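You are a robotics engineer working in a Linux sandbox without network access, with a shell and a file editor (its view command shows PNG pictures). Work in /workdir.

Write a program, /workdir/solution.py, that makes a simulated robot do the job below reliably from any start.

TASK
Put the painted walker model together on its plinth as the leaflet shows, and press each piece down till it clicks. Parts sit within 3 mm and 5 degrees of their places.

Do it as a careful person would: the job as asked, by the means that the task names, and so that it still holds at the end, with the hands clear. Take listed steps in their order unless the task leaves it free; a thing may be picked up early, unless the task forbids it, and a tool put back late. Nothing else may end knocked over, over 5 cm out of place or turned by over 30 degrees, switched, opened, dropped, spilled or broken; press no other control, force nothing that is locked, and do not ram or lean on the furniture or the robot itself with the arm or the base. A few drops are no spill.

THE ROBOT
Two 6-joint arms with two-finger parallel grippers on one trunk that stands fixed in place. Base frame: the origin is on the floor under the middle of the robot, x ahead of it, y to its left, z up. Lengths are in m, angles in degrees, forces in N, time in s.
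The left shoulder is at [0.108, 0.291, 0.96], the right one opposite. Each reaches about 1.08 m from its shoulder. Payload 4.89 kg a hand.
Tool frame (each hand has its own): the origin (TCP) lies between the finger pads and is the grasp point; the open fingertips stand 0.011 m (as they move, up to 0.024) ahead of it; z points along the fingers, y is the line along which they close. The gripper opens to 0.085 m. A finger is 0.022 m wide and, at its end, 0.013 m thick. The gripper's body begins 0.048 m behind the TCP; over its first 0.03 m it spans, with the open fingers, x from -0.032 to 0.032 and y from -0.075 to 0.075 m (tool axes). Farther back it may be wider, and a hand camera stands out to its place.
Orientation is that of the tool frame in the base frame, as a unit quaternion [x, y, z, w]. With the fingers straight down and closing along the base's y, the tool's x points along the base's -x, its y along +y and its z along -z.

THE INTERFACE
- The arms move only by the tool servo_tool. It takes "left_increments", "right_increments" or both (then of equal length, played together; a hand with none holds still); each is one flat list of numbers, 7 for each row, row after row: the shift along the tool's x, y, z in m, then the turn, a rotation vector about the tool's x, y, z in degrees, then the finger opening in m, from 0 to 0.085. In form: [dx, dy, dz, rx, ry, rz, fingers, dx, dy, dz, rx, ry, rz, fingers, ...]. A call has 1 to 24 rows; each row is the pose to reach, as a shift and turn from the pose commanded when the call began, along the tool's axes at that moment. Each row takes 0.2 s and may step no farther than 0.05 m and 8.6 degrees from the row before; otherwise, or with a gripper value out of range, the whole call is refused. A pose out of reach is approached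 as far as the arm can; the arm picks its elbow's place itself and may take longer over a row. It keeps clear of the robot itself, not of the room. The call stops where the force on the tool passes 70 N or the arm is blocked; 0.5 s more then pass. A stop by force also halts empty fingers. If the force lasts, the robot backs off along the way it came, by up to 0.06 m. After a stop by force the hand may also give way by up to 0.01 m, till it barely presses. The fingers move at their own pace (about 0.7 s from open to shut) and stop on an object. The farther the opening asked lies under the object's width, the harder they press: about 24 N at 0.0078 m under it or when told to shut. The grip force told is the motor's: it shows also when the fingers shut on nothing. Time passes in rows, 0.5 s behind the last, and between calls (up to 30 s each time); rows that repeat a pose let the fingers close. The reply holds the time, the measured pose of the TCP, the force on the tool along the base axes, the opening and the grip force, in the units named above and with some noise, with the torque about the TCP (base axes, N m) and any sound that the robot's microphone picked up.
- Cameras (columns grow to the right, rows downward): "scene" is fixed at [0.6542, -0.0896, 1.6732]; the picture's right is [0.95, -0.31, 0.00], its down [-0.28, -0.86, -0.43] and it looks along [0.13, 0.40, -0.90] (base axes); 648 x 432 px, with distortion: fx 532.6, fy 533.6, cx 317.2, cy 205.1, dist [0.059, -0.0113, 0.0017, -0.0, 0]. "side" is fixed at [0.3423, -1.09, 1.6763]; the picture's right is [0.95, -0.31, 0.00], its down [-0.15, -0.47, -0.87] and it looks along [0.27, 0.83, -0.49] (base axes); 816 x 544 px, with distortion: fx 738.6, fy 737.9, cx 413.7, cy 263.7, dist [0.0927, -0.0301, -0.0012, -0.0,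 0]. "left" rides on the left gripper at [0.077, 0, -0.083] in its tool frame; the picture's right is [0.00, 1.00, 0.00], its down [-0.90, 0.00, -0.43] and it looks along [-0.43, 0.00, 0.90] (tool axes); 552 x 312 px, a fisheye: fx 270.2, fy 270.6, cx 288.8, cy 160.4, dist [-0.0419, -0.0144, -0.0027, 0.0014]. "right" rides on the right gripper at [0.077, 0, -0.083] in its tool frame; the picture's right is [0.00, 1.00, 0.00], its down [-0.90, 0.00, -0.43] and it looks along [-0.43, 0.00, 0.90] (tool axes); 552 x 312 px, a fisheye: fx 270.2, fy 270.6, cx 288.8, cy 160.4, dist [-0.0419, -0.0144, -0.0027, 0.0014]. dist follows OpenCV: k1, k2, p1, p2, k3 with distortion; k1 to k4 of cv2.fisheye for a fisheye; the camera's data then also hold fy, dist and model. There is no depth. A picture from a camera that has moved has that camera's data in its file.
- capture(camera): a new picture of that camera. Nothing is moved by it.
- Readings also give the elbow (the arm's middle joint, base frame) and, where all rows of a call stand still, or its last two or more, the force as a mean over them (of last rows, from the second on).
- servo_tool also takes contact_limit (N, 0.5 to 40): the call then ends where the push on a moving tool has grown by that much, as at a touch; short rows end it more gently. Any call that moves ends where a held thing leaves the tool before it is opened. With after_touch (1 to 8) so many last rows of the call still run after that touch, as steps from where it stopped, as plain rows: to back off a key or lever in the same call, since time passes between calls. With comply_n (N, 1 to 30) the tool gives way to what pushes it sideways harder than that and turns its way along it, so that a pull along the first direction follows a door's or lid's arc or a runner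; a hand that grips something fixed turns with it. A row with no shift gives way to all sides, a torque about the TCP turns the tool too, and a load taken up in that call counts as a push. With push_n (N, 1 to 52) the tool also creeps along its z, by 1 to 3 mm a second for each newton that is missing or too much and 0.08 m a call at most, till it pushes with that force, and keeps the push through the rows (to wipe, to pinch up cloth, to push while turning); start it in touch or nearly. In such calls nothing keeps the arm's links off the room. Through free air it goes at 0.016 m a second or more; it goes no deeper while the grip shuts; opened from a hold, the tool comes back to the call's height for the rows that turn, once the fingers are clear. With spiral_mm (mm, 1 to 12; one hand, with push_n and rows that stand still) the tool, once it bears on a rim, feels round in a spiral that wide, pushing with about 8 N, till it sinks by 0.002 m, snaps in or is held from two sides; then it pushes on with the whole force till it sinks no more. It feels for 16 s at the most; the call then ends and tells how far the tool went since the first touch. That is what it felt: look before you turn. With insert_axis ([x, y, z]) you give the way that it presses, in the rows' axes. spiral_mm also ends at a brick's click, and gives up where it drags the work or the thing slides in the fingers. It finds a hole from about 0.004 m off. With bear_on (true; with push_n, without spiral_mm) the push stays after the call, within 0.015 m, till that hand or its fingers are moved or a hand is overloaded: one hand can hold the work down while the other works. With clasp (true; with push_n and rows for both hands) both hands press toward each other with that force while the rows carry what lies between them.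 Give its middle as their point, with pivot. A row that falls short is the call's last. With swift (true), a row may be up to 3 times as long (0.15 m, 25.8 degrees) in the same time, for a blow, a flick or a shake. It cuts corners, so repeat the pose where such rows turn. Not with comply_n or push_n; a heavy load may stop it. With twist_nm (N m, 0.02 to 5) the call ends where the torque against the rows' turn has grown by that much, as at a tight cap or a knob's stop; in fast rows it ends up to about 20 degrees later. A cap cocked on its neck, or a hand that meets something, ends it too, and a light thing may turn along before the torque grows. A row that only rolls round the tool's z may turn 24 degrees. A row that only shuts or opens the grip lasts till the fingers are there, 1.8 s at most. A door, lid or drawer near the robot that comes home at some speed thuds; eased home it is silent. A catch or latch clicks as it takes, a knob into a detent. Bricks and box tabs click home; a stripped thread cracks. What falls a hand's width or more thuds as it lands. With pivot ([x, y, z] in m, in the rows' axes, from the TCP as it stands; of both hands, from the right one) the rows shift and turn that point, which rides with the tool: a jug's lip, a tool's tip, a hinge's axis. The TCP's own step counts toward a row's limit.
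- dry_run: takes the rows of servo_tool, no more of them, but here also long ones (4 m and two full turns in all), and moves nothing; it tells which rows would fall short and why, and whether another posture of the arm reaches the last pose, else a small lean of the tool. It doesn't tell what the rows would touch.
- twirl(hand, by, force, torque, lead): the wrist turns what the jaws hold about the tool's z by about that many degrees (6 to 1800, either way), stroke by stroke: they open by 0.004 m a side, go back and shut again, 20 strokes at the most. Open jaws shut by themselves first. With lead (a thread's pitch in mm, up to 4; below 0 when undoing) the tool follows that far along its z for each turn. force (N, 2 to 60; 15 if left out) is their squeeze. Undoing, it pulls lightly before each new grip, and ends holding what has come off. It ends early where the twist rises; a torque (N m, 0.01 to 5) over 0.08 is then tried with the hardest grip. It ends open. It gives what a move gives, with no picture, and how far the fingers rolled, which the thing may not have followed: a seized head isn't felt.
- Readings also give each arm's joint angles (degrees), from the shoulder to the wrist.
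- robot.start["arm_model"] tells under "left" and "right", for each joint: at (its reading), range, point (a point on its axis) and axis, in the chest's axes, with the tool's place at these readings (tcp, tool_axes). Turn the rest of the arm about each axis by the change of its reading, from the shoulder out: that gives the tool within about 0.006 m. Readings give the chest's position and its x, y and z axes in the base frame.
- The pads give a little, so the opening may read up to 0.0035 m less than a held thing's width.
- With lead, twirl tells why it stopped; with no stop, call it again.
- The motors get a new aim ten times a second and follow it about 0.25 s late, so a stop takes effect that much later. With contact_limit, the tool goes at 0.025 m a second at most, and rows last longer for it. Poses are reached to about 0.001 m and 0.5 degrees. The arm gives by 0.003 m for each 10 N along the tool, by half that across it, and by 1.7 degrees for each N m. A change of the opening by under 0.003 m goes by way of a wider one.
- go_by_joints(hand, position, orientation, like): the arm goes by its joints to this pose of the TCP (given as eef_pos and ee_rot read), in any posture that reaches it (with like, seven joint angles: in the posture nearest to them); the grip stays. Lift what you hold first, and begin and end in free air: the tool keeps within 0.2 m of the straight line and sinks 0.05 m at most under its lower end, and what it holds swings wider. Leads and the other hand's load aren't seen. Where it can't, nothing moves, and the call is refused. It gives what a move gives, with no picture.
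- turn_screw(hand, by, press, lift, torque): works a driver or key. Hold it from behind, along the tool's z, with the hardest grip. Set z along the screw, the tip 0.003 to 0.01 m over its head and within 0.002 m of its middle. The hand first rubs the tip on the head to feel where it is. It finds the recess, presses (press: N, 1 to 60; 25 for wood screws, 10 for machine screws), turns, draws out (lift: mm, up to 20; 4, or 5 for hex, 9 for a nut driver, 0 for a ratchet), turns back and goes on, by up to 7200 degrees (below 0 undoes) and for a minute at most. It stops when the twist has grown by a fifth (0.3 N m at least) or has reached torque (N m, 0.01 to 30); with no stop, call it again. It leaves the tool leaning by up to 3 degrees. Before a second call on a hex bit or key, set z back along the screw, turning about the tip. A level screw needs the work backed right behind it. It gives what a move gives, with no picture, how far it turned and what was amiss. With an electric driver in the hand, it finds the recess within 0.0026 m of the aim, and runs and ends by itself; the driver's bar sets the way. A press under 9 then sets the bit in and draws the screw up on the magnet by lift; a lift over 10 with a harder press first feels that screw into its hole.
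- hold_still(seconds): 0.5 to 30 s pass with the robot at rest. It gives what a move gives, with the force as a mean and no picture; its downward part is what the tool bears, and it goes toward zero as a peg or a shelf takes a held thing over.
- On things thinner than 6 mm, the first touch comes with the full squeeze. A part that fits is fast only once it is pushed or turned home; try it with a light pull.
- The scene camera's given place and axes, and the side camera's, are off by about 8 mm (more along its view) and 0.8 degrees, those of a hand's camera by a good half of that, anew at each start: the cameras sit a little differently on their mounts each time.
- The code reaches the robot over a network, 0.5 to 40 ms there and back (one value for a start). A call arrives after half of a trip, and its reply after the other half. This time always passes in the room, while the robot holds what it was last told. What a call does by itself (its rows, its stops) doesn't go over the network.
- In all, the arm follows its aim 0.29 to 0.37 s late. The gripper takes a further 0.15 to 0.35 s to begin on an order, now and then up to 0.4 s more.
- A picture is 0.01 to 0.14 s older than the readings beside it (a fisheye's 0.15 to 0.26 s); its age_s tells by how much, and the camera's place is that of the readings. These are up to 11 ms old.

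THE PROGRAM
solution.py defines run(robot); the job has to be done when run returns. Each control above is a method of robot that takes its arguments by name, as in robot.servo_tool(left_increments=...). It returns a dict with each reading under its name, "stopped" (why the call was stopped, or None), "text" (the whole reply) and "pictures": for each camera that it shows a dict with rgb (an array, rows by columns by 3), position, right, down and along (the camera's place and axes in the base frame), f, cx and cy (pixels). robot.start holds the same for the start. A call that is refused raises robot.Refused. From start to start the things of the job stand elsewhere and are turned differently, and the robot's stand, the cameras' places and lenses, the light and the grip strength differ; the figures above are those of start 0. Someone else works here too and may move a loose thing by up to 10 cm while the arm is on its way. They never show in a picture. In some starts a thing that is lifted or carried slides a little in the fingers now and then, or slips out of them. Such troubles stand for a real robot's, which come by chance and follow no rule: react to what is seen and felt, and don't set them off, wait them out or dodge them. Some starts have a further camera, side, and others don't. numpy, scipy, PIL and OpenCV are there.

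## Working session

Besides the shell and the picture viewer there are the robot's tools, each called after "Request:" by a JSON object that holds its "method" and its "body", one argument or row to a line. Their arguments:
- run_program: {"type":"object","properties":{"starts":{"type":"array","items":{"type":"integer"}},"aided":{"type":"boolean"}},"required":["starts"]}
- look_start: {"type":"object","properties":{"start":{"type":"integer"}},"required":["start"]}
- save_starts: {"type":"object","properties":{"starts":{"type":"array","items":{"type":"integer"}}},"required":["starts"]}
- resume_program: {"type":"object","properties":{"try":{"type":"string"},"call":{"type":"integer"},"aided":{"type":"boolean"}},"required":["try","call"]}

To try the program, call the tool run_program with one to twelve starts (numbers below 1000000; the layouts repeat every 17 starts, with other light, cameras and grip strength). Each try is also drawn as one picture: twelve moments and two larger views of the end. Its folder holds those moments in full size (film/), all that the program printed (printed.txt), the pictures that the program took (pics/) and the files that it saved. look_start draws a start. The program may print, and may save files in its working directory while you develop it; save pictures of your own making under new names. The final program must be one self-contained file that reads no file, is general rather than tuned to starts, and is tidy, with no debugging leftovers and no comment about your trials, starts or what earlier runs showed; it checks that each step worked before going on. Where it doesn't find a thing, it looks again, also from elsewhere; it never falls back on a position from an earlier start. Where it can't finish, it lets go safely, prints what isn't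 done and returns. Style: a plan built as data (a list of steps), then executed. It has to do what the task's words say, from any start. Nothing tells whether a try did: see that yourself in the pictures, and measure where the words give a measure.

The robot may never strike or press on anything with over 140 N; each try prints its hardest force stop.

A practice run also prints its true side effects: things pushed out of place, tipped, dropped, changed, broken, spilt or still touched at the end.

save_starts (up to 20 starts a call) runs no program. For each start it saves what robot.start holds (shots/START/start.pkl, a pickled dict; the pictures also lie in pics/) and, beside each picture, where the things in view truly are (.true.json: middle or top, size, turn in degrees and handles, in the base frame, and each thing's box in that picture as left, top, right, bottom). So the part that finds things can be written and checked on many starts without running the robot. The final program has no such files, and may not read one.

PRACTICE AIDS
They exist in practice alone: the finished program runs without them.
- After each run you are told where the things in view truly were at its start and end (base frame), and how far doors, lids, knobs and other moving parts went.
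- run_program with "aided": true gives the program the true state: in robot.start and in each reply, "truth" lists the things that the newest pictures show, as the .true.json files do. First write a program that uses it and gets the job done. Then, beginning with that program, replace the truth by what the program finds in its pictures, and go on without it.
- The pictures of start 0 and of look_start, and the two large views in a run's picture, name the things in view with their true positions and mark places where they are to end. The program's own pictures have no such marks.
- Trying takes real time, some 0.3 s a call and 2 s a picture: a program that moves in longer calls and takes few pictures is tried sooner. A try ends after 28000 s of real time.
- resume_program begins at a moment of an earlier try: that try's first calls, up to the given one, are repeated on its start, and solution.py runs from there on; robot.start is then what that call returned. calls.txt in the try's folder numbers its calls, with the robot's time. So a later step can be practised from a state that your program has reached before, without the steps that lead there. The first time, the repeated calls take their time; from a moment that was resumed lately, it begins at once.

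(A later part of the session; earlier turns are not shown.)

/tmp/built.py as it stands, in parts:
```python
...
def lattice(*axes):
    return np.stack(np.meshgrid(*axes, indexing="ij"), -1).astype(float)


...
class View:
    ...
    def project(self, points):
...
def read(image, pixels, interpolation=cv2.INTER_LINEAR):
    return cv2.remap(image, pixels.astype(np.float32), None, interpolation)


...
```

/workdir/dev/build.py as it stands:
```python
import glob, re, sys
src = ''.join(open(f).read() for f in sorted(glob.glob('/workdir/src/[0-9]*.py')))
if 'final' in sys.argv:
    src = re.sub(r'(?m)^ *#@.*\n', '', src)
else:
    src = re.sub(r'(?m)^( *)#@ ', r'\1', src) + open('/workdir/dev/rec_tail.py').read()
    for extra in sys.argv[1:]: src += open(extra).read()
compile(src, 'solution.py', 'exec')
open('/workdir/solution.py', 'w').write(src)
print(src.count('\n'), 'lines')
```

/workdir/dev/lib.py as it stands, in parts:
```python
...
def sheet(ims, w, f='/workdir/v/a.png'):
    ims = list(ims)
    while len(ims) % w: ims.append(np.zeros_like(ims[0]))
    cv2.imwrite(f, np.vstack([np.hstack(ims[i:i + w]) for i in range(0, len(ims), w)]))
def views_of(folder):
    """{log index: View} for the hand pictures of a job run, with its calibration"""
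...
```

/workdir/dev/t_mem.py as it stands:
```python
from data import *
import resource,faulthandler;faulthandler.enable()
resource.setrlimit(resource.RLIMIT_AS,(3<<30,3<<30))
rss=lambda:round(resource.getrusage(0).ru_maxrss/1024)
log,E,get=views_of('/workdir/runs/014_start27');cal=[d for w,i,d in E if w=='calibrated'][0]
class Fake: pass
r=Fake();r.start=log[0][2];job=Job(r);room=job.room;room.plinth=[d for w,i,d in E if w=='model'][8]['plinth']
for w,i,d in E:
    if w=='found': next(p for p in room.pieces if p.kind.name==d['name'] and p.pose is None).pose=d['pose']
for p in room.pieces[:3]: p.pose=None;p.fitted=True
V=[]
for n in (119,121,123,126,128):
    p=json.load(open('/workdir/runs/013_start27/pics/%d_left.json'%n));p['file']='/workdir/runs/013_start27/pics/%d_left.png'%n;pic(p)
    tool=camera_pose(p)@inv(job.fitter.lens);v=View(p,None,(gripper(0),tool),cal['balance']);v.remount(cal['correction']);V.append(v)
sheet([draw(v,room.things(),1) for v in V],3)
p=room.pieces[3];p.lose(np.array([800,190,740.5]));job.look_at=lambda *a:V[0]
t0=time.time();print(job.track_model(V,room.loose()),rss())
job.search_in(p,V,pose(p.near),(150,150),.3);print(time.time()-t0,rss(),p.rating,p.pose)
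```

```bash
cd /workdir/dev; cat lib.py rec_tail.py ev.py odd.py state.py terms.py replay.py; ls ../runs/025_start1021 ../runs/025_start1021/pics | head -40
```

```text
import glob, pickle, os, sys, time, json
_src = ''.join(open(f).read() for f in sorted(glob.glob('/workdir/src/[0-9]*.py')))
import re
open('/tmp/built.py', 'w').write(_src.replace('#@ globals', 'globals').replace('#@ self.raw', 'self.raw'))
sys.path.insert(0, '/tmp')
from built import *
np.set_printoptions(precision=2, suppress=True, linewidth=200)
def load(folder):
    log = pickle.load(open(folder + '/log.pkl', 'rb'))
    files = sorted(glob.glob(folder + '/pics/*.png'), key=lambda f: int(os.path.basename(f).split('_')[0]))
    rest = [f for f in files if not os.path.basename(f).startswith('000_')]
    for name, kw, o in log:
        for cam, p in o.get('pictures', {}).items():
            f = f'{folder}/pics/000_{cam}.png' if name == 'start' else rest.pop(0)
            assert cam in f, (cam, f)
            p['file'] = f
    return log
def pic(p):
    if 'rgb' not in p: p['rgb'] = np.ascontiguousarray(cv2.imread(p['file'])[..., ::-1])
    return p
def tool_of(o, side): return pose(1000 * np.array(o[side + '_eef_pos']), Rotation.from_quat(o[side + '_ee_rot']).as_matrix())
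def survey(st):
    log = load(f'/workdir/runs/{"008" if st < 12 else "009"}_start{st}')
    V = []; last = None
    for name, kw, o in log:
        if name == 'capture':
            cam = kw['camera']; p = pic(o['pictures'][cam])
            if cam == 'scene': V.append(View(p)); continue
            M = inv(tool_of(log[0][2], cam)) @ camera_pose(log[0][2]['pictures'][cam])
            tool = pose(tool_of(last, cam)[:3, 3], (camera_pose(p) @ inv(M))[:3, :3])
            V.append(View(p, tool @ M, (gripper(85), tool)))
        else: last = o
    return log[0][2], V[0], V[1:]
NAMES = {'walker plinth': (plinth(), 0), 'red leg': (leg('red'), 3), 'yellow leg': (leg('yellow'), 3), 'hip block': (hip(), 0), 'green torso': (torso(), .3),
  'cream cockpit': (cockpit(), -.6), 'black engine': (engine(), 0), 'copper exhaust pipe': (pipe(), 0), 'drill arm': (arm(-1), 21.6), 'claw arm': (arm(1), 21.3),
  'red shoulder dome': (dome('red'), 0), 'yellow shoulder dome': (dome('yellow'), 0), 'white signal pod': (pod(), 0), 'radar dish': (dish(), 0)}
SH = {k: Shape(v[0]) for k, v in NAMES.items()}
def true_things(truth):
    return [(t['name'], pose(1000 * np.array(t['centre']) * [1, 1, 0] + 740 * Z) @ turn(t['yaw'] * Z) @ pose(NAMES[t['name']][1] * Y)) for t in truth if t['name'] in NAMES]
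def draw(v, things, k=2, mask=False, col=(255, 0, 255)):
    im = cv2.resize(v.rgb[..., ::-1], None, fx=k, fy=k, interpolation=cv2.INTER_CUBIC)
    if mask:
        m = cv2.resize(v.free, None, fx=k, fy=k, interpolation=cv2.INTER_NEAREST) == 0
        im[m] = im[m] * 0.7 + (60, 30, 0)
    for s, T in things:
        P = edges_in(v, s, T, [t for t in things if t[1] is not T])[0]
        for u in (v.project(P) + .5) * k - .5 if len(P) else []: cv2.circle(im, tuple((u * 8).round().astype(int)), 6, col, -1, cv2.LINE_AA, 3)
    return im
def sheet(ims, w, f='/workdir/v/a.png'):
    ims = list(ims)
    while len(ims) % w: ims.append(np.zeros_like(ims[0]))
    cv2.imwrite(f, np.vstack([np.hstack(ims[i:i + w]) for i in range(0, len(ims), w)]))
def views_of(folder):
    """{log index: View} for the hand pictures of a job run, with its calibration"""
    log = load(folder); E = pickle.load(open(folder + '/events.pkl', 'rb')); V = {}; last = log[0][2]
    cal = {d['side']: d for w, i, d in E if w == 'calibrated'}
    for i, (name, kw, o) in enumerate(log):
        if name == 'capture' and kw['camera'] in ('left', 'right'):
            cam = kw['camera']; V[i] = (o['pictures'][cam], cam, last)
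        elif name != 'capture' and 'text' in o: last = o
    def get(i):
        p, cam, last = V[max(k for k in V if k <= i)]; pic(p)
        M = inv(tool_of(log[0][2], cam)) @ camera_pose(log[0][2]['pictures'][cam])
        tool = pose(tool_of(last, cam)[:3, 3], (camera_pose(p) @ inv(M))[:3, :3])
        v = View(p, tool @ M, (gripper(int(np.clip(1000 * last[cam + '_grip_width'], 0, 85))), tool), cal[cam]['balance'] if cam in cal else 1)
        if cam in cal: v.remount(cal[cam]['correction'])
        v.tool = tool
        return v
    return log, E, get


class _Rec:
    def __init__(s, robot):
        s._r = robot; s.start = robot.start; s.Refused = robot.Refused; s.log = [('start', {}, s._slim(robot.start))]
    def _slim(s, o):
        o = dict(o)
        if 'pictures' in o: o['pictures'] = {k: {a: b for a, b in v.items() if a != 'rgb'} for k, v in o['pictures'].items()}
        return o
    def __getattr__(s, name):
        def f(**kw):
            try: o = getattr(s._r, name)(**kw)
            except s.Refused as e:
                s.log.append((name, kw, {'refused': str(e)})); raise
            s.log.append((name, kw, s._slim(o))); return o
        return f
_run = run
EVENTS = []
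def LOG(what, **data):
    import time
    EVENTS.append((what, len(_R.log) - 1, dict(data, cpu=time.process_time())))
def run(robot):
    import pickle, traceback
    global _R
    r = _R = _Rec(robot)
    try: _run(r)
    except Exception: print(traceback.format_exc()[-900:])
    pickle.dump(r.log, open('log.pkl', 'wb'))
    pickle.dump(EVENTS, open('events.pkl', 'wb'))
from lib import *
def rel(A,B):
    t=untwist(inv(A)@B);return '['+' '.join('%.1f'%v for v in t[:3])+' |'+' '.join('%.1f'%v for v in t[3:])+']'
def f3(v): return '('+' '.join('%.1f'%x for x in v)+')'
def lines(folder):
    E=pickle.load(open(folder+'/events.pkl','rb'));P=np.eye(4)
    for w,i,d in E:
        if w in('calibrated','model','refound'):P=d['plinth']
        inP=lambda T,U:f3(P[:3,:3].T@(T-U)[:3,3])
        if w=='plinth': s='%.2f rough %s'%(d['rating'],rel(d['pose'],d['rough']))
        elif w=='calibrated': s='%s %s %s %s'%(d['side'],d['correction'],d['plinth'][:3,3],d['balance'])
        elif w=='found': s='%s %.2f at %s tilt %.0f %s'%(d['name'],d['rating'],f3(d['pose'][:3,3]),angle(d['pose'][:3,2],Z),['%.2f@%.0f'%(r,norm((T-d['pose'])[:3,3])) for r,T in d['rivals'][1:]])
        elif w=='pregrasp': s='%s %s r %.2f/%.2f cost %.1f open %.0f lean %.0f %s'%(d['name'],rel(d['was'],d['pose']),d['rating'],d['expected'],d['cost'],d['opening'],angle(d['take'][:3,2],-Z),d['side'])
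        elif w=='neighbour': s='%s %s r %.2f/%.2f'%(d['name'],rel(d['was'],d['pose']),d['rating'],d['expected'])
        elif w=='closed': s='w %.1f/%.1f %s F%s'%(d['width'],d['expected'],rel(d['take'],d['tool']),f3(d['force']))
        elif w=='inhand': s=rel(inv(d['planned']),inv(d['hold']))
        elif w=='hover': s='hold d%s turn%s r %.2f w %.1f'%(f3((d['hold']-d['before'])[:3,3]),f3(untwist(d['hold']@inv(d['before']))[3:]),d['rating'],d['width'])
        elif w in('model','refound'): s='%s r %.2f'%(rel(d['was'],d['plinth']),d['rating'])
        elif w=='above': s='%s nudge %s'%(inP(d['tool'],d['leave']),d['nudge'])
        elif w in('touch','press'): s='%s F%s w%.1f %s'%(inP(d['tool'],d['leave']),f3(P[:3,:3].T@d['force']),d['width'],d['sounds'])
        elif w=='fitted': s='%s %s r %.2f'%(d['name'],rel(d['goal'],d['seen']),d['rating'])
        else: s=' '.join('%s=%s'%(k,f3(v) if getattr(v,'shape',0)==(3,) else f3(v[:3,3]) if getattr(v,'shape',0)==(4,4) else '%.1f'%v if isinstance(v,float) else v) for k,v in d.items() if k!='cpu')
        yield i,w,d,s
def show(folder,only=None,lo=0,hi=1e9):
    for i,w,d,s in lines(folder):
        if (not only or w in only) and lo<=i<=hi: print(i,w,s)
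if __name__=='__main__':
    a=sys.argv;show('/workdir/runs/'+a[1],a[2].split(',') if len(a)>2 and a[2] else None,*map(int,a[3:]))
"""one block per try: only the unusual events"""
from ev import *
for f in sorted(sum((glob.glob('/workdir/runs/'+a+'*') for a in sys.argv[1:]),[])):
    if not os.path.exists(f+'/events.pkl'): print(f,'no events');continue
    L=list(lines(f));n=sum(w=='fitted' for i,w,d,s in L);name='';planned=False
    pr=open(f+'/printed.txt').read().strip()
    print('==',f[14:],'layout',int(f.split('start')[1])%17,'fitted',n,'calls',L[-1][0] if L else 0,'min model r %.2f'%min([d['rating'] for i,w,d,s in L if w=='model']+[1]),'min seat r %.2f'%min([d['rating'] for i,w,d,s in L if w=='fitted']+[1]),pr[-300:])
    for i,w,d,s in L:
        if w=='plan': name=d['name'];planned=True
        odd=(w in('bump','slipped','missed','refound','press','blocked') or w=='tour' and min(d['ratings'])<.6 or w=='plinth' and d['rating']<.6 or w=='plan' and d['tilt']>1 or w=='found' and (planned or d['rating']<.4)
          or w=='neighbour' and (d['rating']<.7*d['expected'] or norm((d['pose']-d['was'])[:3,3])>2.5) or w=='hover' and (norm((d['hold']-d['before'])[:3,3])>1.8) or w=='touch' and 'snap' not in d['sounds']
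          or w=='pregrasp' and (d['rating']<.65*d['expected'] or norm((d['pose']-d['was'])[:3,3])>2.5) or w=='model' and (d['rating']<.33 or norm((d['was']-d['plinth'])[:3,3])>2.5)
          or w=='fitted' and (d['rating']<.3 or norm((d['goal']-d['seen'])[:3,3])>2) or w=='calibrated' and planned or w=='closed' and abs(d['width']-d['expected'])>2.5)
        if odd: print('  ',i,w,'' if name in s else name,s[:150])
"""a Room and Arms rebuilt from a run's events (no pictures needed)"""
from lib import *
class Fake:
    def __init__(s,start): s.start=start
def state(folder,upto=1e9):
    log=pickle.load(open('/workdir/runs/'+folder+'/log.pkl','rb'));E=pickle.load(open('/workdir/runs/'+folder+'/events.pkl','rb'))
    room=Room();arms=[Arm(Fake(log[0][2]),s) for s in('left','right')];first=True;planned=False;cur=None
    for w,i,d in E:
        if i>upto:break
        if w=='calibrated' and first: first=False;arms.sort(key=lambda a:a.side!=d['side'])
        if w in('calibrated','model','refound') and d.get('rating',1)>.3: room.plinth=d['plinth']
        if w=='leaflet': room.leaflet=room.plinth@d['foot']
        if w=='found' and not planned: next(p for p in room.pieces if p.kind.name==d['name'] and p.pose is None).pose=d['pose']
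        elif w=='found': cur.pose=d['pose']
        if w=='plan':
            if not planned: room.table=ConvexHull(room.points()[:,:2]).equations
            planned=True;c=[p for p in room.pieces if p.kind.name==d['name'] and not p.fitted]
            cur=min(c,key=lambda p:1e6 if p.pose is None else norm((p.pose-d['at'])[:3,3]));last=d
        if w=='setdown': cur.pose=last['to']
        if w=='fitted': cur.fitted=True;cur.pose=None
    return room,arms,cur
from lib import *
KINDS={k.name:k for k,_ in LEAFLET}
def terms(shape,T,views,others,samples=None):
    edges,colours=np.zeros(2),{}
    for view in views:
        points,ways,weights=edges_in(view,shape,T,others)
        if not len(points): continue
        sharp=(200/norm(apply(T,shape.middle)-view.eye))**2;pixels=view.project(points)
        u,v=unit(view.project(points+.1*ways)-pixels).T
        r=(read(view.streaks,pixels[None])[0]*np.c_[v*v-u*u,-2*u*v]).sum(1);edges+=sharp*np.array([weights@r,weights.sum()])
        points,faces=shape.skin(apply(inv(T),view.eye),max(2,shape.radius/16));shown=view.shows(apply(T,points),others)
        if shown.any():
            tone=np.array(tones(view.colours(view.project(apply(T,points[shown]))[None])[0]))
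            paints,up=shape.paints[faces[shown]],np.clip(shape.normals[faces[shown]]@T[2,:3],0,1)
            for p in set(paints):
                own=paints==p;colours[p]=colours.get(p,0)+sharp*np.array([likeness(tone[:,own],p,up[own]).sum(),own.sum()])
                if samples is not None: samples.setdefault(str(p),[]).append(np.c_[tone[:,own].T,up[own]])
    m,a=np.array(list(colours.values())).T
    return edges[0]/edges[1],np.exp(np.average(np.log(.05+.95*m/a),weights=np.sqrt(a))),{str(p):c[0]/c[1] for p,c in colours.items()}
def founds(folder):
    log,E,get=views_of(folder);caps=[k for k,(n,kw,o) in enumerate(log) if n=='capture' and kw['camera'] in('left','right')]
    cal=[i for w,i,d in E if w=='calibrated'][0];lo=[k for k in caps if k<=cal][-9];first=[i for w,i,d in E if w=='found'][0];cache={}
    for w,i,d in E:
        if w in('slipped','missed','released','pregrasp'): lo=i+1
        if w=='found':
            for k in caps:
                if lo<=k<=i and k not in cache: cache[k]=get(k)
            yield i,i==first,d,[cache[k] for k in caps if lo<=k<=i]
if __name__=='__main__':
    out=[]
    for f in sum((sorted(glob.glob('/workdir/runs/'+a+'*')) for a in sys.argv[2:]),[]):
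        try:
            L=list(founds(f))
        except Exception as e: print(f,repr(e));continue
        th=[(KINDS[d['name']].shape,d['pose']) for i,first,d,V in L if first]
        for i,first,d,V in L:
            k=KINDS[d['name']];s=Sighting(k,d['pose']);S={};others=[t for t in th if t[1] is not d['pose']] if first else []
            vs=s.nearest(V,others)
            if vs: out.append((f[14:],i,first,d['name'],angle(d['pose'][:3,2],Z),d['rating'],*terms(k.shape,d['pose'],vs,others,S),{p:np.vstack(x) for p,x in S.items()}))
    pickle.dump(out,open(sys.argv[1],'wb'))
"""a Job with a run's knowledge, for offline searches on its pictures"""
from state import *
import built
def job_at(folder,upto):
    room,arms,cur=state(folder,upto);log,E,get=views_of('/workdir/runs/'+folder)
    job=Job.__new__(Job);job.room,job.arms=room,arms
    caps=[i for i,(n,kw,o) in enumerate(log) if n=='capture' and kw['camera'] in('left','right')]
    cal=[i for w,i,d in E if w=='calibrated'][0];plan=[i for w,i,d in E if w=='plan'][0]
    job.first_views=[get(i) for i in caps if i<=cal][-9:]
    r0=state(folder,plan-0.5)[0] if 0 else None
    first=Room();first.plinth=room.plinth
    for w,i,d in E:
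        if w=='plan':break
        if w=='found':
            p=next(p for p in first.pieces if p.kind.name==d['name'] and p.pose is None);p.pose=d['pose']
            room.pieces[first.pieces.index(p)].rating=d['rating']
    job.first_places=cKDTree(first.points());job.kinds_seen={p.kind for p in first.pieces}
    def identify(pieces,sightings,views):
        job.last=sorted(sightings,key=lambda s:-s.rating);return share_out(sightings,pieces)[0]
    job.identify=identify
    return job,cur,(lambda a,b:[get(i) for i in caps if a<=i<=b])
def show(job,n=5):
    shown=[]
    for s in job.last:
        if len(shown)<n and all(norm(s.middle-o.middle)>20 or (o is job.last[0] and len(shown)<2) for o in shown):
            shown.append(s);print('   %.2f'%s.rating,np.round(getattr(s,'raw',0),2),s.middle.round(),'tilt %.0f'%angle(s.pose[:3,2],Z))
../runs/025_start1021:
calls.txt
events.pkl
film
film.png
log.pkl
pics
printed.txt
solution.py

../runs/025_start1021/pics:
000_left.json
000_left.png
000_right.json
000_right.png
000_scene.json
000_scene.png
000_side.json
000_side.png
004_left.json
004_left.png
007_left.json
007_left.png
009_left.json
009_left.png
012_left.json
012_left.png
014_left.json
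014_left.png
018_left.json
018_left.png
021_left.json
021_left.png
023_left.json
023_left.png
027_left.json
027_left.png
030_left.json
030_left.png
033_left.json
```

```bash
cd /workdir/dev; export OMP_NUM_THREADS=1 OPENBLAS_NUM_THREADS=1; timeout 100 python3 ev.py 025_start1021 found,looked,leaflet,calibrated
```

```text
23 calibrated left [  0.97   1.27 -10.83   0.06  -0.13   0.06   9.85] [754.27 275.87 740.76] [1.03 1.   0.96]
31 leaflet foot=(-17.2 328.5 0.0) clutter=35081
33 looked n=1
36 looked n=1
42 looked n=2
46 looked n=2
51 looked n=2
51 looked n=0
51 found engine 0.77 at (807.8 142.5 740.8) tilt 0 ['0.48@338', '0.38@319', '0.30@308']
51 found red dome 0.76 at (978.8 319.1 740.8) tilt 0 ['0.59@397', '0.35@275', '0.29@385']
51 found yellow dome 0.76 at (683.7 168.9 740.7) tilt 0 ['0.25@330']
51 found cockpit 0.73 at (833.9 504.4 740.8) tilt 0 ['0.58@0', '0.54@0', '0.46@0']
51 found torso 0.70 at (891.6 360.2 740.8) tilt 0 ['0.47@0']
51 found signal pod 0.66 at (742.7 157.8 740.8) tilt 0 ['0.05@8', '0.02@76', '0.02@216']
51 found exhaust pipe 0.63 at (709.9 110.3 740.7) tilt 0 ['0.56@292', '0.01@502', '0.00@104']
51 found claw arm 0.61 at (853.6 217.1 740.8) tilt 0 ['0.13@143', '0.05@143', '0.02@22']
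51 found drill arm 0.60 at (870.5 74.8 740.8) tilt 0 ['0.12@144', '0.09@157', '0.01@289']
51 found hip block 0.59 at (800.6 579.9 740.8) tilt 0 ['0.14@0', '0.09@255', '0.08@451']
51 found exhaust pipe 0.56 at (807.4 385.7 740.8) tilt 0 ['0.56@0', '0.01@276', '0.00@387']
51 found yellow leg 0.56 at (995.5 244.2 740.8) tilt 0 ['0.28@325', '0.25@521', '0.24@0']
51 found red leg 0.44 at (734.8 438.3 740.8) tilt 0 ['0.34@325', '0.25@575', '0.14@592']
51 found radar dish 0.16 at (941.0 5.1 740.8) tilt 0 ['0.16@0', '0.07@371', '0.03@420']
74 looked n=1
74 looked n=0
74 looked n=0
74 looked n=0
74 looked n=0
74 looked n=0
74 found radar dish 0.48 at (729.8 608.9 740.8) tilt 0 ['0.48@1', '0.48@1', '0.48@1']
220 looked n=0
220 looked n=0
220 looked n=0
220 looked n=0
220 looked n=0
220 looked n=0
220 found exhaust pipe 0.62 at (807.4 386.3 740.8) tilt 0 ['0.14@29', '0.14@32', '0.12@32']
```

```bash
cd /workdir/dev; export OMP_NUM_THREADS=1 OPENBLAS_NUM_THREADS=1; cat > t_dish.py <<'EOF'
from lib import *
log,E,get=views_of('/workdir/runs/025_start1021')
caps=[k for k,(n,kw,o) in enumerate(log) if n=='capture' and kw['camera']=='left' and k<=74]
rows=[[],[]]
for k in caps:
    v=get(k)
    for r,P in zip(rows,([762,514,750],[730,609,750])):
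        g=np.array(P)+lattice(np.arange(-40,40,.8),np.arange(-40,40,.8),[0])[:,:,0]
        px=v.project(g);im=read(v.rgb,px)[...,::-1].copy();im[read(v.free,px,cv2.INTER_NEAREST)==0]=0
        cv2.putText(im,str(k),(2,14),0,.5,(0,255,0),1);r.append(im)
print(caps)
n=len(caps);h=(n+1)//2
z=[np.zeros_like(rows[0][0])]*(2*h-n)
sheet(rows[0][:h]+rows[1][:h]+rows[0][h:]+z+rows[1][h:]+z,h,'/workdir/v/dish1021.png')
EOF
timeout 200 python3 t_dish.py
```

```text
[3, 5, 7, 9, 11, 14, 16, 18, 21, 23, 25, 27, 29, 31, 33, 36, 39, 42, 44, 46, 49, 51, 53, 55, 57, 59, 61, 63, 65, 67, 69, 71, 74]
```

View /workdir/v/dish1021.png

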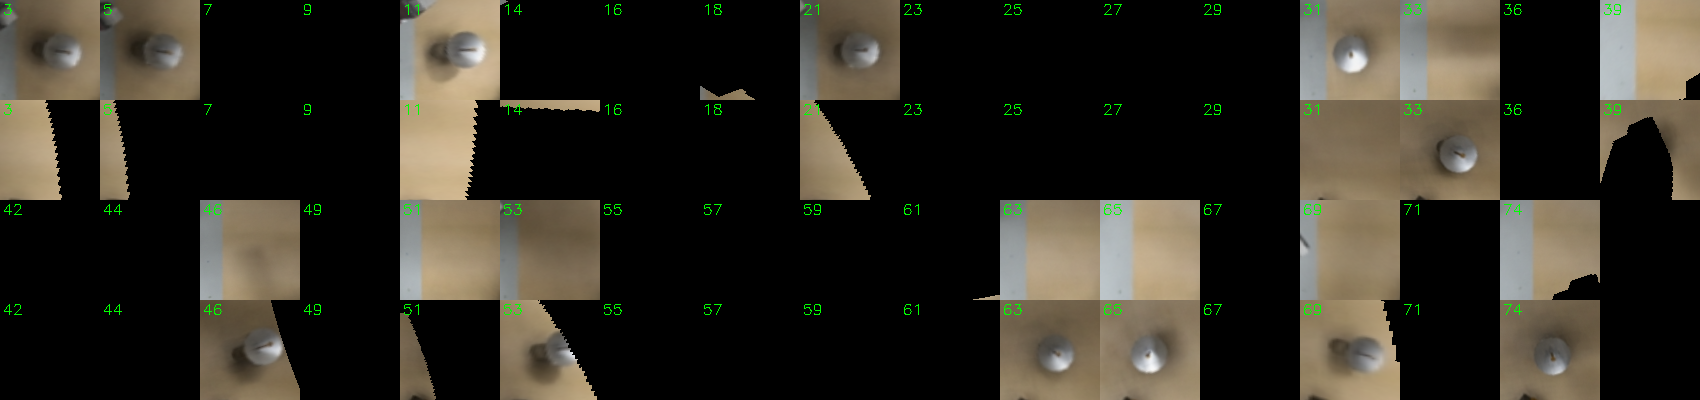

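```bash
cd /workdir/dev; python3 build.py final; cd ..; awk 'length>120{print FILENAME": "FNR": "length}' solution.py; grep -n -i -E "LOG|pickle|open\(|#@|truth|debug|trial|start [0-9]|print" solution.py; python3 -m pyflakes solution.py 2>&1 | head; python3 - <<'EOF'
import ast,re,collections
src=open('/workdir/solution.py').read();t=ast.parse(src)
names=set()
for n in ast.walk(t):
    if isinstance(n,(ast.FunctionDef,ast.ClassDef)): names.add(n.name)
    if isinstance(n,ast.Name) and isinstance(n.ctx,ast.Store): names.add(n.id)
    if isinstance(n,ast.Attribute) and isinstance(n.ctx,ast.Store): names.add(n.attr)
    if isinstance(n,ast.arg): names.add(n.arg)
    if isinstance(n,ast.alias): names.add(n.asname or n.name)
loads=collections.Counter()
for n in ast.walk(t):
    if isinstance(n,ast.Name) and isinstance(n.ctx,ast.Load): loads[n.id]+=1
    if isinstance(n,ast.Attribute) and isinstance(n.ctx,ast.Load): loads[n.attr]+=1
print('never read:',sorted(n for n in names if not loads[n]))
EOF
grep -n '#' solution.py | grep -v -- '-----'
```

```text
1822 lines
479:        light = cv2.GaussianBlur(np.log(self.smooth + 20), (0, 0), 0.8)
482:        return cv2.morphologyEx((slope > 0.035).astype(np.uint8), cv2.MORPH_CLOSE, disc)
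658:    """Redness, yellowness and log brightness."""
661:    return 100 * (r - g) / (light + 20), 100 * ((r + g) / 2 - b) / (light + 20), np.log(light + 1)
667:    shade = np.abs(tone[2] - np.log(light * (0.55 + 0.45 * facing_up), dtype=np.float32))
675:    dx, dy = (cv2.Sobel(np.log(image + 20), -1, *order, scale=1 / 8) for order in ((1, 0), (0, 1)))
706:    colour = np.exp(np.average(np.log(0.05 + 0.95 * matched / area), weights=np.sqrt(area)))
764:            logs = (np.log(0.05 + matched[paint] / amount) * amount for paint, amount in amounts.items())
765:            colour = np.exp(sum(logs) / len(spots))
858:        blue = np.log(read(view.smooth, pixels)[..., 2] + 20)
1820:            print(f"Stopped: {reason}. Not done: {', '.join(step.name for step in plan[number:])}.")
python3.13: No module named pyflakes
never read: ['_', '__init__', 'run']
28:# Poses: 4 x 4 matrices, lengths in mm, angles in degrees
71:# Solids: a paint and a stack of rings of corners, convex as a whole
214:# The kit. Each part stands on z = 0 and faces -y.
366:# The leaflet: each part in its turn, with its place on the plinth.
380:# The gripper, in its tool frame
413:# Pictures
642:# Finding things
645:# Each paint: redness and its spread, yellowness and its spread, brightness when facing up.
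877:# The arms
1023:# Taking hold
1123:# What is known of the room, and how to move in it
1350:# The job
1353:# The middle and half size of the stretch that the arms reach, at about the height of a table.
1356:# Heading, slant and distance of the looks at the plinth; places beside it to look at.
1364:# Where to try beside the aim, in the tool's axes, when a part stands on the rim of its stud.
1368:# The rating from which a sighting is taken for a part.
1406:    # Moving and looking
1434:    # Finding the plinth
1523:    # Finding the parts
1615:    # Handling
```

Request:
{"method": "run_program", "body": {
  "starts": [1029,1030,1031,1032,1033,1034,1035,1036,1037,1038,1039,1040],
  "aided": false
}}

```text
start 1029: the program ran to its end; ended at 907 s after 318 calls; force stops 0; side effects: none; picture: runs/026_start1029/film.png
truly, at the start (base frame, m): walker plinth middle [0.746, 0.276, 0.763], turned -93.0 degrees; red leg middle [0.727, 0.425, 0.772], turned -69.0 degrees; yellow leg middle [0.681, 0.158, 0.772], turned -59.0 degrees; hip block middle [0.846, 0.424, 0.752], turned -40.0 degrees; green torso middle [1.0, 0.17, 0.762], turned 161.0 degrees; cream cockpit middle [0.93, 0.281, 0.756], turned 46.0 degrees; black engine middle [0.874, 0.274, 0.756], turned -113.0 degrees; copper exhaust pipe middle [1.032, 0.294, 0.759], turned 51.0 degrees; copper exhaust pipe middle [0.69, 0.097, 0.759], turned -42.0 degrees; drill arm middle [0.814, 0.14, 0.769], turned -73.0 degrees; red shoulder dome middle [0.973, 0.484, 0.748], turned 61.0 degrees; claw arm middle [0.878, 0.34, 0.769], turned -91.0 degrees; yellow shoulder dome middle [0.81, 0.071, 0.748], turned 40.0 degrees; white signal pod middle [0.894, 0.103, 0.751], turned 31.0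 degrees; radar dish middle [0.802, 0.502, 0.75], turned -158.0 degrees; round battlement middle [0.728, 0.01, 0.749], turned -90.0 degrees
truly, at the end (base frame, m): walker plinth middle [0.745, 0.276, 0.763], turned -93.0 degrees; red leg middle [0.743, 0.296, 0.795], turned -93.0 degrees; yellow leg middle [0.742, 0.256, 0.795], turned -93.0 degrees; hip block middle [0.746, 0.276, 0.833], turned 87.0 degrees; green torso middle [0.745, 0.276, 0.861], turned -93.0 degrees; cream cockpit middle [0.715, 0.277, 0.861], turned -94.0 degrees; black engine middle [0.775, 0.274, 0.861], turned 88.0 degrees; copper exhaust pipe middle [0.775, 0.286, 0.889], turned 23.0 degrees; copper exhaust pipe middle [0.774, 0.262, 0.889], turned 63.0 degrees; drill arm middle [0.725, 0.32, 0.85], turned -92.0 degrees; red shoulder dome middle [0.748, 0.32, 0.881], turned 106.0 degrees; claw arm middle [0.722, 0.233, 0.85], turned -93.0 degrees; yellow shoulder dome middle [0.744, 0.232, 0.881], turned 28.0 degrees; white signal pod middle [0.746, 0.276, 0.888], turned 88.0 degrees; radar dish middle [0.746, 0.276, 0.902], turned 142.0 degrees; red thumb nut middle [0.422, 0.775, 0.824], turned 0.0 degrees

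start 1030: the simulator could not run this start; take another

start 1031: the program ran to its end; ended at 1005 s after 357 calls; force stops 0; side effects: none; picture: runs/026_start1031/film.png
truly, at the start (base frame, m): walker plinth middle [0.713, 0.2, 0.763], turned -91.0 degrees; red leg middle [0.663, 0.426, 0.772], turned -119.0 degrees; yellow leg middle [0.74, 0.076, 0.772], turned -127.0 degrees; hip block middle [0.863, 0.308, 0.752], turned 70.0 degrees; green torso middle [0.861, 0.208, 0.762], turned -84.0 degrees; cream cockpit middle [0.808, 0.335, 0.756], turned 165.0 degrees; black engine middle [0.806, 0.409, 0.756], turned 156.0 degrees; copper exhaust pipe middle [0.866, 0.078, 0.759], turned -87.0 degrees; copper exhaust pipe middle [0.931, 0.09, 0.759], turned -162.0 degrees; drill arm middle [0.722, 0.557, 0.769], turned 179.0 degrees; red shoulder dome middle [0.917, 0.361, 0.748], turned 106.0 degrees; claw arm middle [0.816, 0.084, 0.769], turned -175.0 degrees; yellow shoulder dome middle [0.751, 0.345, 0.748], turned -53.0 degrees; white signal pod middle [0.685, 0.056, 0.751], turned 89.0 degrees; radar dish middle [0.698, 0.348, 0.75], turned -166.0 degrees; round battlement middle [0.678, -0.04, 0.749], turned -90.0 degrees
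truly, at the end (base frame, m): walker plinth middle [0.705, 0.246, 0.763], turned -89.0 degrees; red leg middle [0.702, 0.266, 0.795], turned -89.0 degrees; yellow leg middle [0.703, 0.226, 0.795], turned -89.0 degrees; hip block middle [0.706, 0.246, 0.833], turned -89.0 degrees; green torso middle [0.705, 0.246, 0.861], turned -89.0 degrees; cream cockpit middle [0.675, 0.245, 0.861], turned -89.0 degrees; black engine middle [0.735, 0.246, 0.861], turned 91.0 degrees; copper exhaust pipe middle [0.735, 0.258, 0.889], turned -122.0 degrees; copper exhaust pipe middle [0.735, 0.234, 0.889], turned -62.0 degrees; drill arm middle [0.683, 0.289, 0.85], turned -89.0 degrees; red shoulder dome middle [0.705, 0.29, 0.881], turned 11.0 degrees; claw arm middle [0.685, 0.202, 0.85], turned -90.0 degrees; yellow shoulder dome middle [0.706, 0.202, 0.881], turned 150.0 degrees; white signal pod middle [0.706, 0.246, 0.888], turned 91.0 degrees; radar dish middle [0.706, 0.246, 0.902], turned -65.0 degrees; red thumb nut middle [0.372, 0.725, 0.824], turned 0.0 degrees

start 1032: the simulator could not run this start; take another

start 1033: the simulator could not run this start; take another

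start 1034: the program ran to its end; ended at 1002 s after 368 calls; force stops 0; side effects: none; picture: runs/026_start1034/film.png
truly, at the start (base frame, m): walker plinth middle [0.712, 0.225, 0.763], turned -90.0 degrees; red leg middle [0.762, 0.456, 0.772], turned -151.0 degrees; yellow leg middle [0.748, 0.102, 0.772], turned 54.0 degrees; hip block middle [0.902, 0.461, 0.752], turned 67.0 degrees; green torso middle [0.929, 0.219, 0.762], turned -58.0 degrees; cream cockpit middle [0.763, 0.337, 0.756], turned 1.0 degrees; black engine middle [0.845, 0.104, 0.756], turned 39.0 degrees; copper exhaust pipe middle [0.672, 0.051, 0.759], turned -96.0 degrees; copper exhaust pipe middle [0.848, 0.354, 0.759], turned -159.0 degrees; drill arm middle [0.817, 0.464, 0.769], turned 178.0 degrees; red shoulder dome middle [0.665, 0.536, 0.748], turned -8.0 degrees; claw arm middle [0.617, 0.094, 0.769], turned -30.0 degrees; yellow shoulder dome middle [0.924, 0.033, 0.748], turned -58.0 degrees; white signal pod middle [0.686, 0.1, 0.751], turned -147.0 degrees; radar dish middle [0.805, 0.158, 0.75], turned 12.0 degrees; round battlement middle [0.678, -0.04, 0.749], turned -90.0 degrees
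truly, at the end (base frame, m): walker plinth middle [0.708, 0.226, 0.763], turned -89.0 degrees; red leg middle [0.705, 0.246, 0.795], turned -90.0 degrees; yellow leg middle [0.705, 0.206, 0.795], turned -90.0 degrees; hip block middle [0.708, 0.226, 0.833], turned -89.0 degrees; green torso middle [0.708, 0.226, 0.861], turned -89.0 degrees; cream cockpit middle [0.678, 0.226, 0.861], turned -90.0 degrees; black engine middle [0.737, 0.227, 0.861], turned 90.0 degrees; copper exhaust pipe middle [0.737, 0.214, 0.889], turned 129.0 degrees; copper exhaust pipe middle [0.737, 0.238, 0.889], turned -169.0 degrees; drill arm middle [0.685, 0.269, 0.85], turned -89.0 degrees; red shoulder dome middle [0.708, 0.27, 0.881], turned -64.0 degrees; claw arm middle [0.688, 0.182, 0.85], turned -89.0 degrees; yellow shoulder dome middle [0.709, 0.182, 0.881], turned 107.0 degrees; white signal pod middle [0.708, 0.226, 0.888], turned -90.0 degrees; radar dish middle [0.708, 0.226, 0.902], turned -1.0 degrees; red thumb nut middle [0.372, 0.725, 0.824], turned 0.0 degrees

start 1035: the program did not end by itself; ended at 92 s after 31 calls; force stops 0; side effects: none; picture: runs/026_start1035/film.png
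truly, at the start (base frame, m): walker plinth middle [0.695, 0.226, 0.763], turned -106.0 degrees; red leg middle [0.908, 0.199, 0.772], turned -97.0 degrees; yellow leg middle [0.82, 0.301, 0.772], turned -81.0 degrees; hip block middle [0.832, 0.38, 0.752], turned -171.0 degrees; green torso middle [0.964, 0.092, 0.762], turned -87.0 degrees; cream cockpit middle [0.651, 0.543, 0.756], turned -71.0 degrees; black engine middle [0.822, 0.026, 0.756], turned 14.0 degrees; copper exhaust pipe middle [0.867, 0.106, 0.759], turned 98.0 degrees; copper exhaust pipe middle [0.835, 0.238, 0.759], turned -42.0 degrees; drill arm middle [0.643, 0.39, 0.769], turned -128.0 degrees; red shoulder dome middle [0.643, 0.466, 0.748], turned 37.0 degrees; claw arm middle [0.923, 0.369, 0.769], turned 88.0 degrees; yellow shoulder dome middle [0.927, 0.284, 0.748], turned -61.0 degrees; white signal pod middle [0.664, 0.061, 0.751], turned -30.0 degrees; radar dish middle [0.72, 0.44, 0.75], turned 46.0 degrees; red thumb nut middle [0.372, 0.725, 0.824], turned 0.0 degrees
truly, at the end (base frame, m): walker plinth middle [0.695, 0.226, 0.763], turned -106.0 degrees; red leg middle [0.908, 0.199, 0.772], turned -97.0 degrees; yellow leg middle [0.82, 0.301, 0.772], turned -81.0 degrees; hip block middle [0.832, 0.38, 0.752], turned -171.0 degrees; green torso middle [0.964, 0.092, 0.762], turned -87.0 degrees; cream cockpit middle [0.651, 0.543, 0.756], turned -71.0 degrees; black engine middle [0.822, 0.026, 0.756], turned 14.0 degrees; copper exhaust pipe middle [0.867, 0.106, 0.759], turned 98.0 degrees; copper exhaust pipe middle [0.835, 0.238, 0.759], turned -42.0 degrees; drill arm middle [0.643, 0.39, 0.769], turned -128.0 degrees; red shoulder dome middle [0.643, 0.466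, 0.748], turned 37.0 degrees; claw arm middle [0.923, 0.369, 0.769], turned 88.0 degrees; yellow shoulder dome middle [0.927, 0.284, 0.748], turned -61.0 degrees; white signal pod middle [0.664, 0.061, 0.751], turned -30.0 degrees; radar dish middle [0.72, 0.44, 0.75], turned 46.0 degrees; walker leaflet middle [1.123, 0.352, 0.873], turned -89.0 degrees

start 1036: the simulator could not run this start; take another

start 1037: the simulator could not run this start; take another

start 1038: the simulator could not run this start; take another

start 1039: the program ran to its end; ended at 912 s after 317 calls; force stops 0; side effects: none; picture: runs/026_start1039/film.png
truly, at the start (base frame, m): walker plinth middle [0.712, 0.275, 0.763], turned -90.0 degrees; red leg middle [0.665, 0.465, 0.772], turned -21.0 degrees; yellow leg middle [0.879, 0.07, 0.772], turned 154.0 degrees; hip block middle [0.904, 0.513, 0.752], turned 24.0 degrees; green torso middle [0.835, 0.294, 0.762], turned -94.0 degrees; cream cockpit middle [0.898, 0.126, 0.756], turned 145.0 degrees; black engine middle [0.709, 0.094, 0.756], turned -116.0 degrees; copper exhaust pipe middle [0.623, 0.267, 0.759], turned 8.0 degrees; copper exhaust pipe middle [0.913, 0.203, 0.759], turned -73.0 degrees; drill arm middle [0.829, 0.417, 0.769], turned -140.0 degrees; red shoulder dome middle [0.753, 0.483, 0.748], turned -54.0 degrees; claw arm middle [0.939, 0.259, 0.769], turned 86.0 degrees; yellow shoulder dome middle [0.825, 0.163, 0.748], turned -138.0 degrees; white signal pod middle [0.776, 0.05, 0.751], turned 175.0 degrees; radar dish middle [0.718, 0.405, 0.75], turned 52.0 degrees; round battlement middle [0.678, 0.01, 0.749], turned -90.0 degrees
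truly, at the end (base frame, m): walker plinth middle [0.71, 0.274, 0.763], turned -90.0 degrees; red leg middle [0.708, 0.294, 0.795], turned -91.0 degrees; yellow leg middle [0.707, 0.254, 0.795], turned -90.0 degrees; hip block middle [0.711, 0.274, 0.833], turned -90.0 degrees; green torso middle [0.71, 0.274, 0.861], turned -90.0 degrees; cream cockpit middle [0.68, 0.274, 0.861], turned -91.0 degrees; black engine middle [0.74, 0.274, 0.861], turned -90.0 degrees; copper exhaust pipe middle [0.74, 0.262, 0.889], turned 65.0 degrees; copper exhaust pipe middle [0.74, 0.286, 0.889], turned -134.0 degrees; drill arm middle [0.688, 0.317, 0.85], turned -90.0 degrees; red shoulder dome middle [0.711, 0.318, 0.881], turned 20.0 degrees; claw arm middle [0.689, 0.23, 0.85], turned -90.0 degrees; yellow shoulder dome middle [0.711, 0.23, 0.881], turned 146.0 degrees; white signal pod middle [0.711, 0.274, 0.888], turned -90.0 degrees; radar dish middle [0.711, 0.274, 0.902], turned 21.0 degrees; cork holder middle [0.3, 0.775, 0.868], turned 0.0 degrees

start 1040: the simulator could not run this start; take another
```

```bash
cd /workdir/runs; ls -d 026*; ls -la 026_start1035; echo ---printed; cat 026_start1035/printed.txt; echo ---calls; cut -c1-200 026_start1035/calls.txt | tail -8; echo; free -m; df -h /workdir /tmp; du -sh /workdir/runs /workdir/dev /workdir/shots /workdir/v; nproc; uptime; ps aux --sort=-rss | head -8 | cut -c1-200; cat /sys/fs/cgroup/memory.max /sys/fs/cgroup/memory.peak /sys/fs/cgroup/memory.events 2>/dev/null
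```

```text
026_start1029
026_start1030
026_start1031
026_start1032
026_start1033
026_start1034
026_start1035
026_start1036
026_start1037
026_start1038
026_start1039
026_start1040
total 1720
drwxr-xr-x   4 agent agent    4096 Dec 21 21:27 .
drwxr-xr-x 139 agent agent    4096 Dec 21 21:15 ..
-rw-r--r--   1 agent agent     599 Jan  1  1970 calls.txt
drwxr-xr-x   2 agent agent    4096 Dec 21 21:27 film
-rw-r--r--   1 agent agent 1650468 Jan  1  1970 film.png
drwxr-xr-x   2 agent agent    4096 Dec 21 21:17 pics
-rw-r--r--   1 agent agent       0 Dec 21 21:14 printed.txt
-rw-r--r--   1 agent agent   89022 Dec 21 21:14 solution.py
---printed
---calls
24 81.9 s servo_tool
25 81.9 s capture
26 85.2 s servo_tool
27 85.2 s capture
28 88.5 s servo_tool
29 88.5 s capture
30 91.8 s servo_tool
31 91.9 s capture

               total        used        free      shared  buff/cache   available
Mem:            3987         384        3545          13         306        3602
Swap:              0           0           0
Filesystem      Size  Used Avail Use% Mounted on
/dev/vda        252G  3.5G   78G   5% /
/dev/vda        252G  3.5G   78G   5% /
2.0G	/workdir/runs
6.6M	/workdir/dev
78M	/workdir/shots
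22M	/workdir/v
2
 21:44:10 up  5:26,  0 users,  load average: 0.21, 1.82, 7.02
USER       PID %CPU %MEM    VSZ   RSS TTY      STAT START   TIME COMMAND
root         1  0.7  0.3  68280 13608 ?        S<Ll 16:17   2:28 /process_api --firecracker-init --addr 0.0.0.0:2024 --max-ws-buffer-size 32768 --block-local-connections --log-vsock-port 5002 --contro
agent    17568  0.0  0.1   7112  4232 ?        R    21:44   0:00 ps aux --sort=-rss
agent    17570  0.0  0.0   7696  3396 ?        S    21:44   0:00 cut -c1-200
agent    17569  0.0  0.0   7696  3200 ?        S    21:44   0:00 head -8
agent    17554  0.0  0.0   5828  3100 ?        S    21:44   0:00 bash /dev/fd/3
agent      917  0.0  0.0   5828  3092 ?        Ss   16:19   0:00 bash /dev/fd/3
```

View /workdir/runs/026_start1035/film.png

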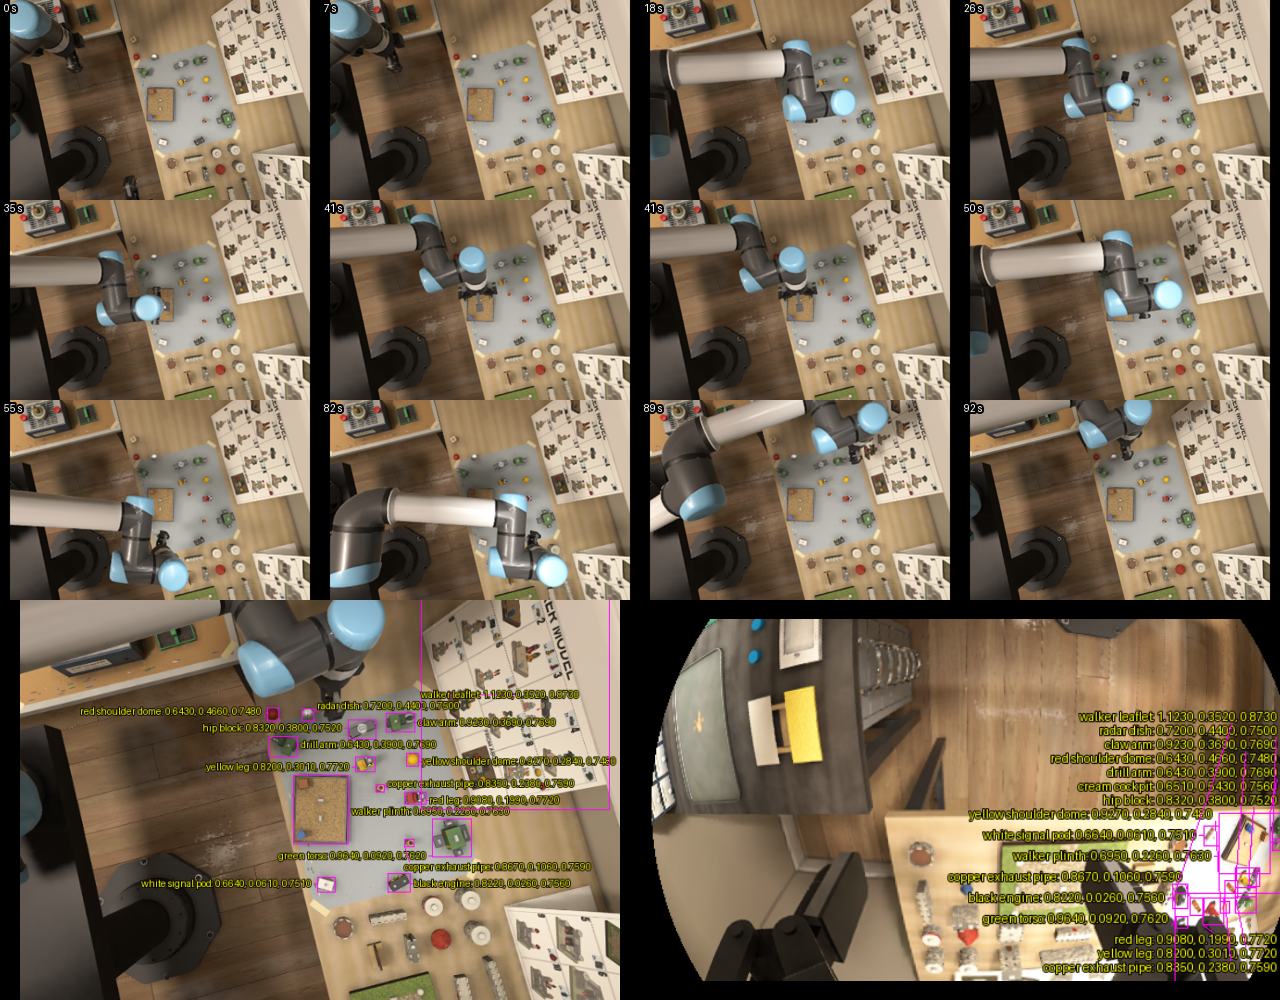

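```bash
cd /workdir/dev; export OMP_NUM_THREADS=1 OPENBLAS_NUM_THREADS=1; cat t_mem.py
```

```text
from data import *
import resource,faulthandler;faulthandler.enable()
rss=lambda:round(resource.getrusage(0).ru_maxrss/1024)
log,E,get=views_of('/workdir/runs/014_start27');cal=[d for w,i,d in E if w=='calibrated'][0]
class Fake: pass
r=Fake();r.start=log[0][2];job=Job(r);room=job.room;room.plinth=[d for w,i,d in E if w=='model'][8]['plinth']
for w,i,d in E:
    if w=='found': next(p for p in room.pieces if p.kind.name==d['name'] and p.pose is None).pose=d['pose']
for p in room.pieces[:3]: p.pose=None;p.fitted=True
V=[]
for n in (119,121,123,126,128):
    p=json.load(open('/workdir/runs/013_start27/pics/%d_left.json'%n));p['file']='/workdir/runs/013_start27/pics/%d_left.png'%n;pic(p)
    tool=camera_pose(p)@inv(job.fitter.lens);v=View(p,None,(gripper(0),tool),cal['balance']);v.remount(cal['correction']);V.append(v)
sheet([draw(v,room.things(),1) for v in V],3)
p=room.pieces[3];p.lose(np.array([800,190,740.5]));job.look_at=lambda *a:V[0]
t0=time.time();print(job.track_model(V,room.loose()),rss())
job.search_in(p,V,pose(p.near),(150,150),.3);print(time.time()-t0,rss(),p.rating,p.pose)
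```

```bash
cd /workdir/dev; export OMP_NUM_THREADS=1 OPENBLAS_NUM_THREADS=1; cat > t_trace.py <<'EOF'
import tracemalloc,sys,linecache
from lib import *
import built
tracemalloc.start()
best=[0,None]
def wrap(cls,name):
    f=getattr(cls,name)
    def g(*a,**k):
        tracemalloc.reset_peak();r=f(*a,**k);c,p=tracemalloc.get_traced_memory()
        peaks[name]=max(peaks.get(name,(0,0)),(p>>20,c>>20))
        if c>best[0]+4e6: best[:]=c,tracemalloc.take_snapshot().statistics('lineno')[:14]
        return r
    setattr(cls,name,g)
peaks={}
for c,n in((Overview,'guesses'),(built,'clutter_in'),(built,'leaflet_in'),(built,'calibrate'),(Room,'set_clutter'),(Room,'route'),(Room,'fitting'),(Room,'shifting'),(Sighting,'examine'),(Job,'track_model')): wrap(c,n)
exec(open('t_play.py').read().split('import built')[1])
print(peaks)
for s in best[1]: print(s.size>>20,s.count,linecache.getline(s.traceback[0].filename,s.traceback[0].lineno).strip()[:130])
EOF
timeout 570 python3 t_trace.py 025_start1021 80
```

```text
imported [94, 94, 45]
loaded [107, 109, 57]
1 servo_tool rss/peak/anon [159, 186, 104] cpu 6.0 diff 0.0000
4 servo_tool rss/peak/anon [159, 186, 104] cpu 8.5 diff 0.0000
24 servo_tool rss/peak/anon [177, 186, 118] cpu 30.9 diff 0.0000
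32 servo_tool rss/peak/anon [433, 457, 373] cpu 66.3 diff 0.0000
72 servo_tool rss/peak/anon [370, 457, 310] cpu 12.5 diff 0.0000
75 servo_tool rss/peak/anon [370, 457, 310] cpu 5.4 diff 0.0000
end at 80 of 370 [370, 457, 310] diff 0.0000 cpu 148
{'guesses': (278, 194), 'examine': (237, 226), 'route': (221, 219), 'calibrate': (53, 29), 'leaflet_in': (76, 55), 'clutter_in': (94, 58), 'set_clutter': (232, 227), 'fitting': (53, 50)}
67 166 return 100 * (r - g) / (light + 20), 100 * ((r + g) / 2 - b) / (light + 20), np.log(light + 1)
41 42 return cv2.GaussianBlur(self.rgb.astype(np.float32), (0, 0), 0.6)
27 42 return np.dstack([xx - yy, 2 * xy]) / (xx + yy + faint ** 2)[..., None]
22 50 self.slices[level] = merged, cells, shares[counts], tones(np.array(images)[counts])
22 34 cells = (np.flatnonzero(counts) % shares[0].size).astype(np.int32)
15 35 merged = sum(share[..., None] * streaks(image, 0.035) for share, image in zip(shares, images))
13 50 if 'rgb' not in p: p['rgb'] = np.ascontiguousarray(cv2.imread(p['file'])[..., ::-1])
3 42 mask = np.zeros(self.rgb.shape[:2], np.uint8)
2 25 return np.asarray(points) @ T[:3, :3].T + T[:3, 3]
2 58614 log = pickle.load(open(folder + '/log.pkl', 'rb'))
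2 26 return cv2.erode(mask, np.ones((9, 9), np.uint8))
2 26 return cv2.morphologyEx((slope > 0.035).astype(np.uint8), cv2.MORPH_CLOSE, disc)
1 8 self.clutter = points[cKDTree(self.points()[:, :2]).query(points[:, :2])[0] > 9]
0 9 self.edge_normals = self.normals[left[edge]], self.normals[right[edge]]
```

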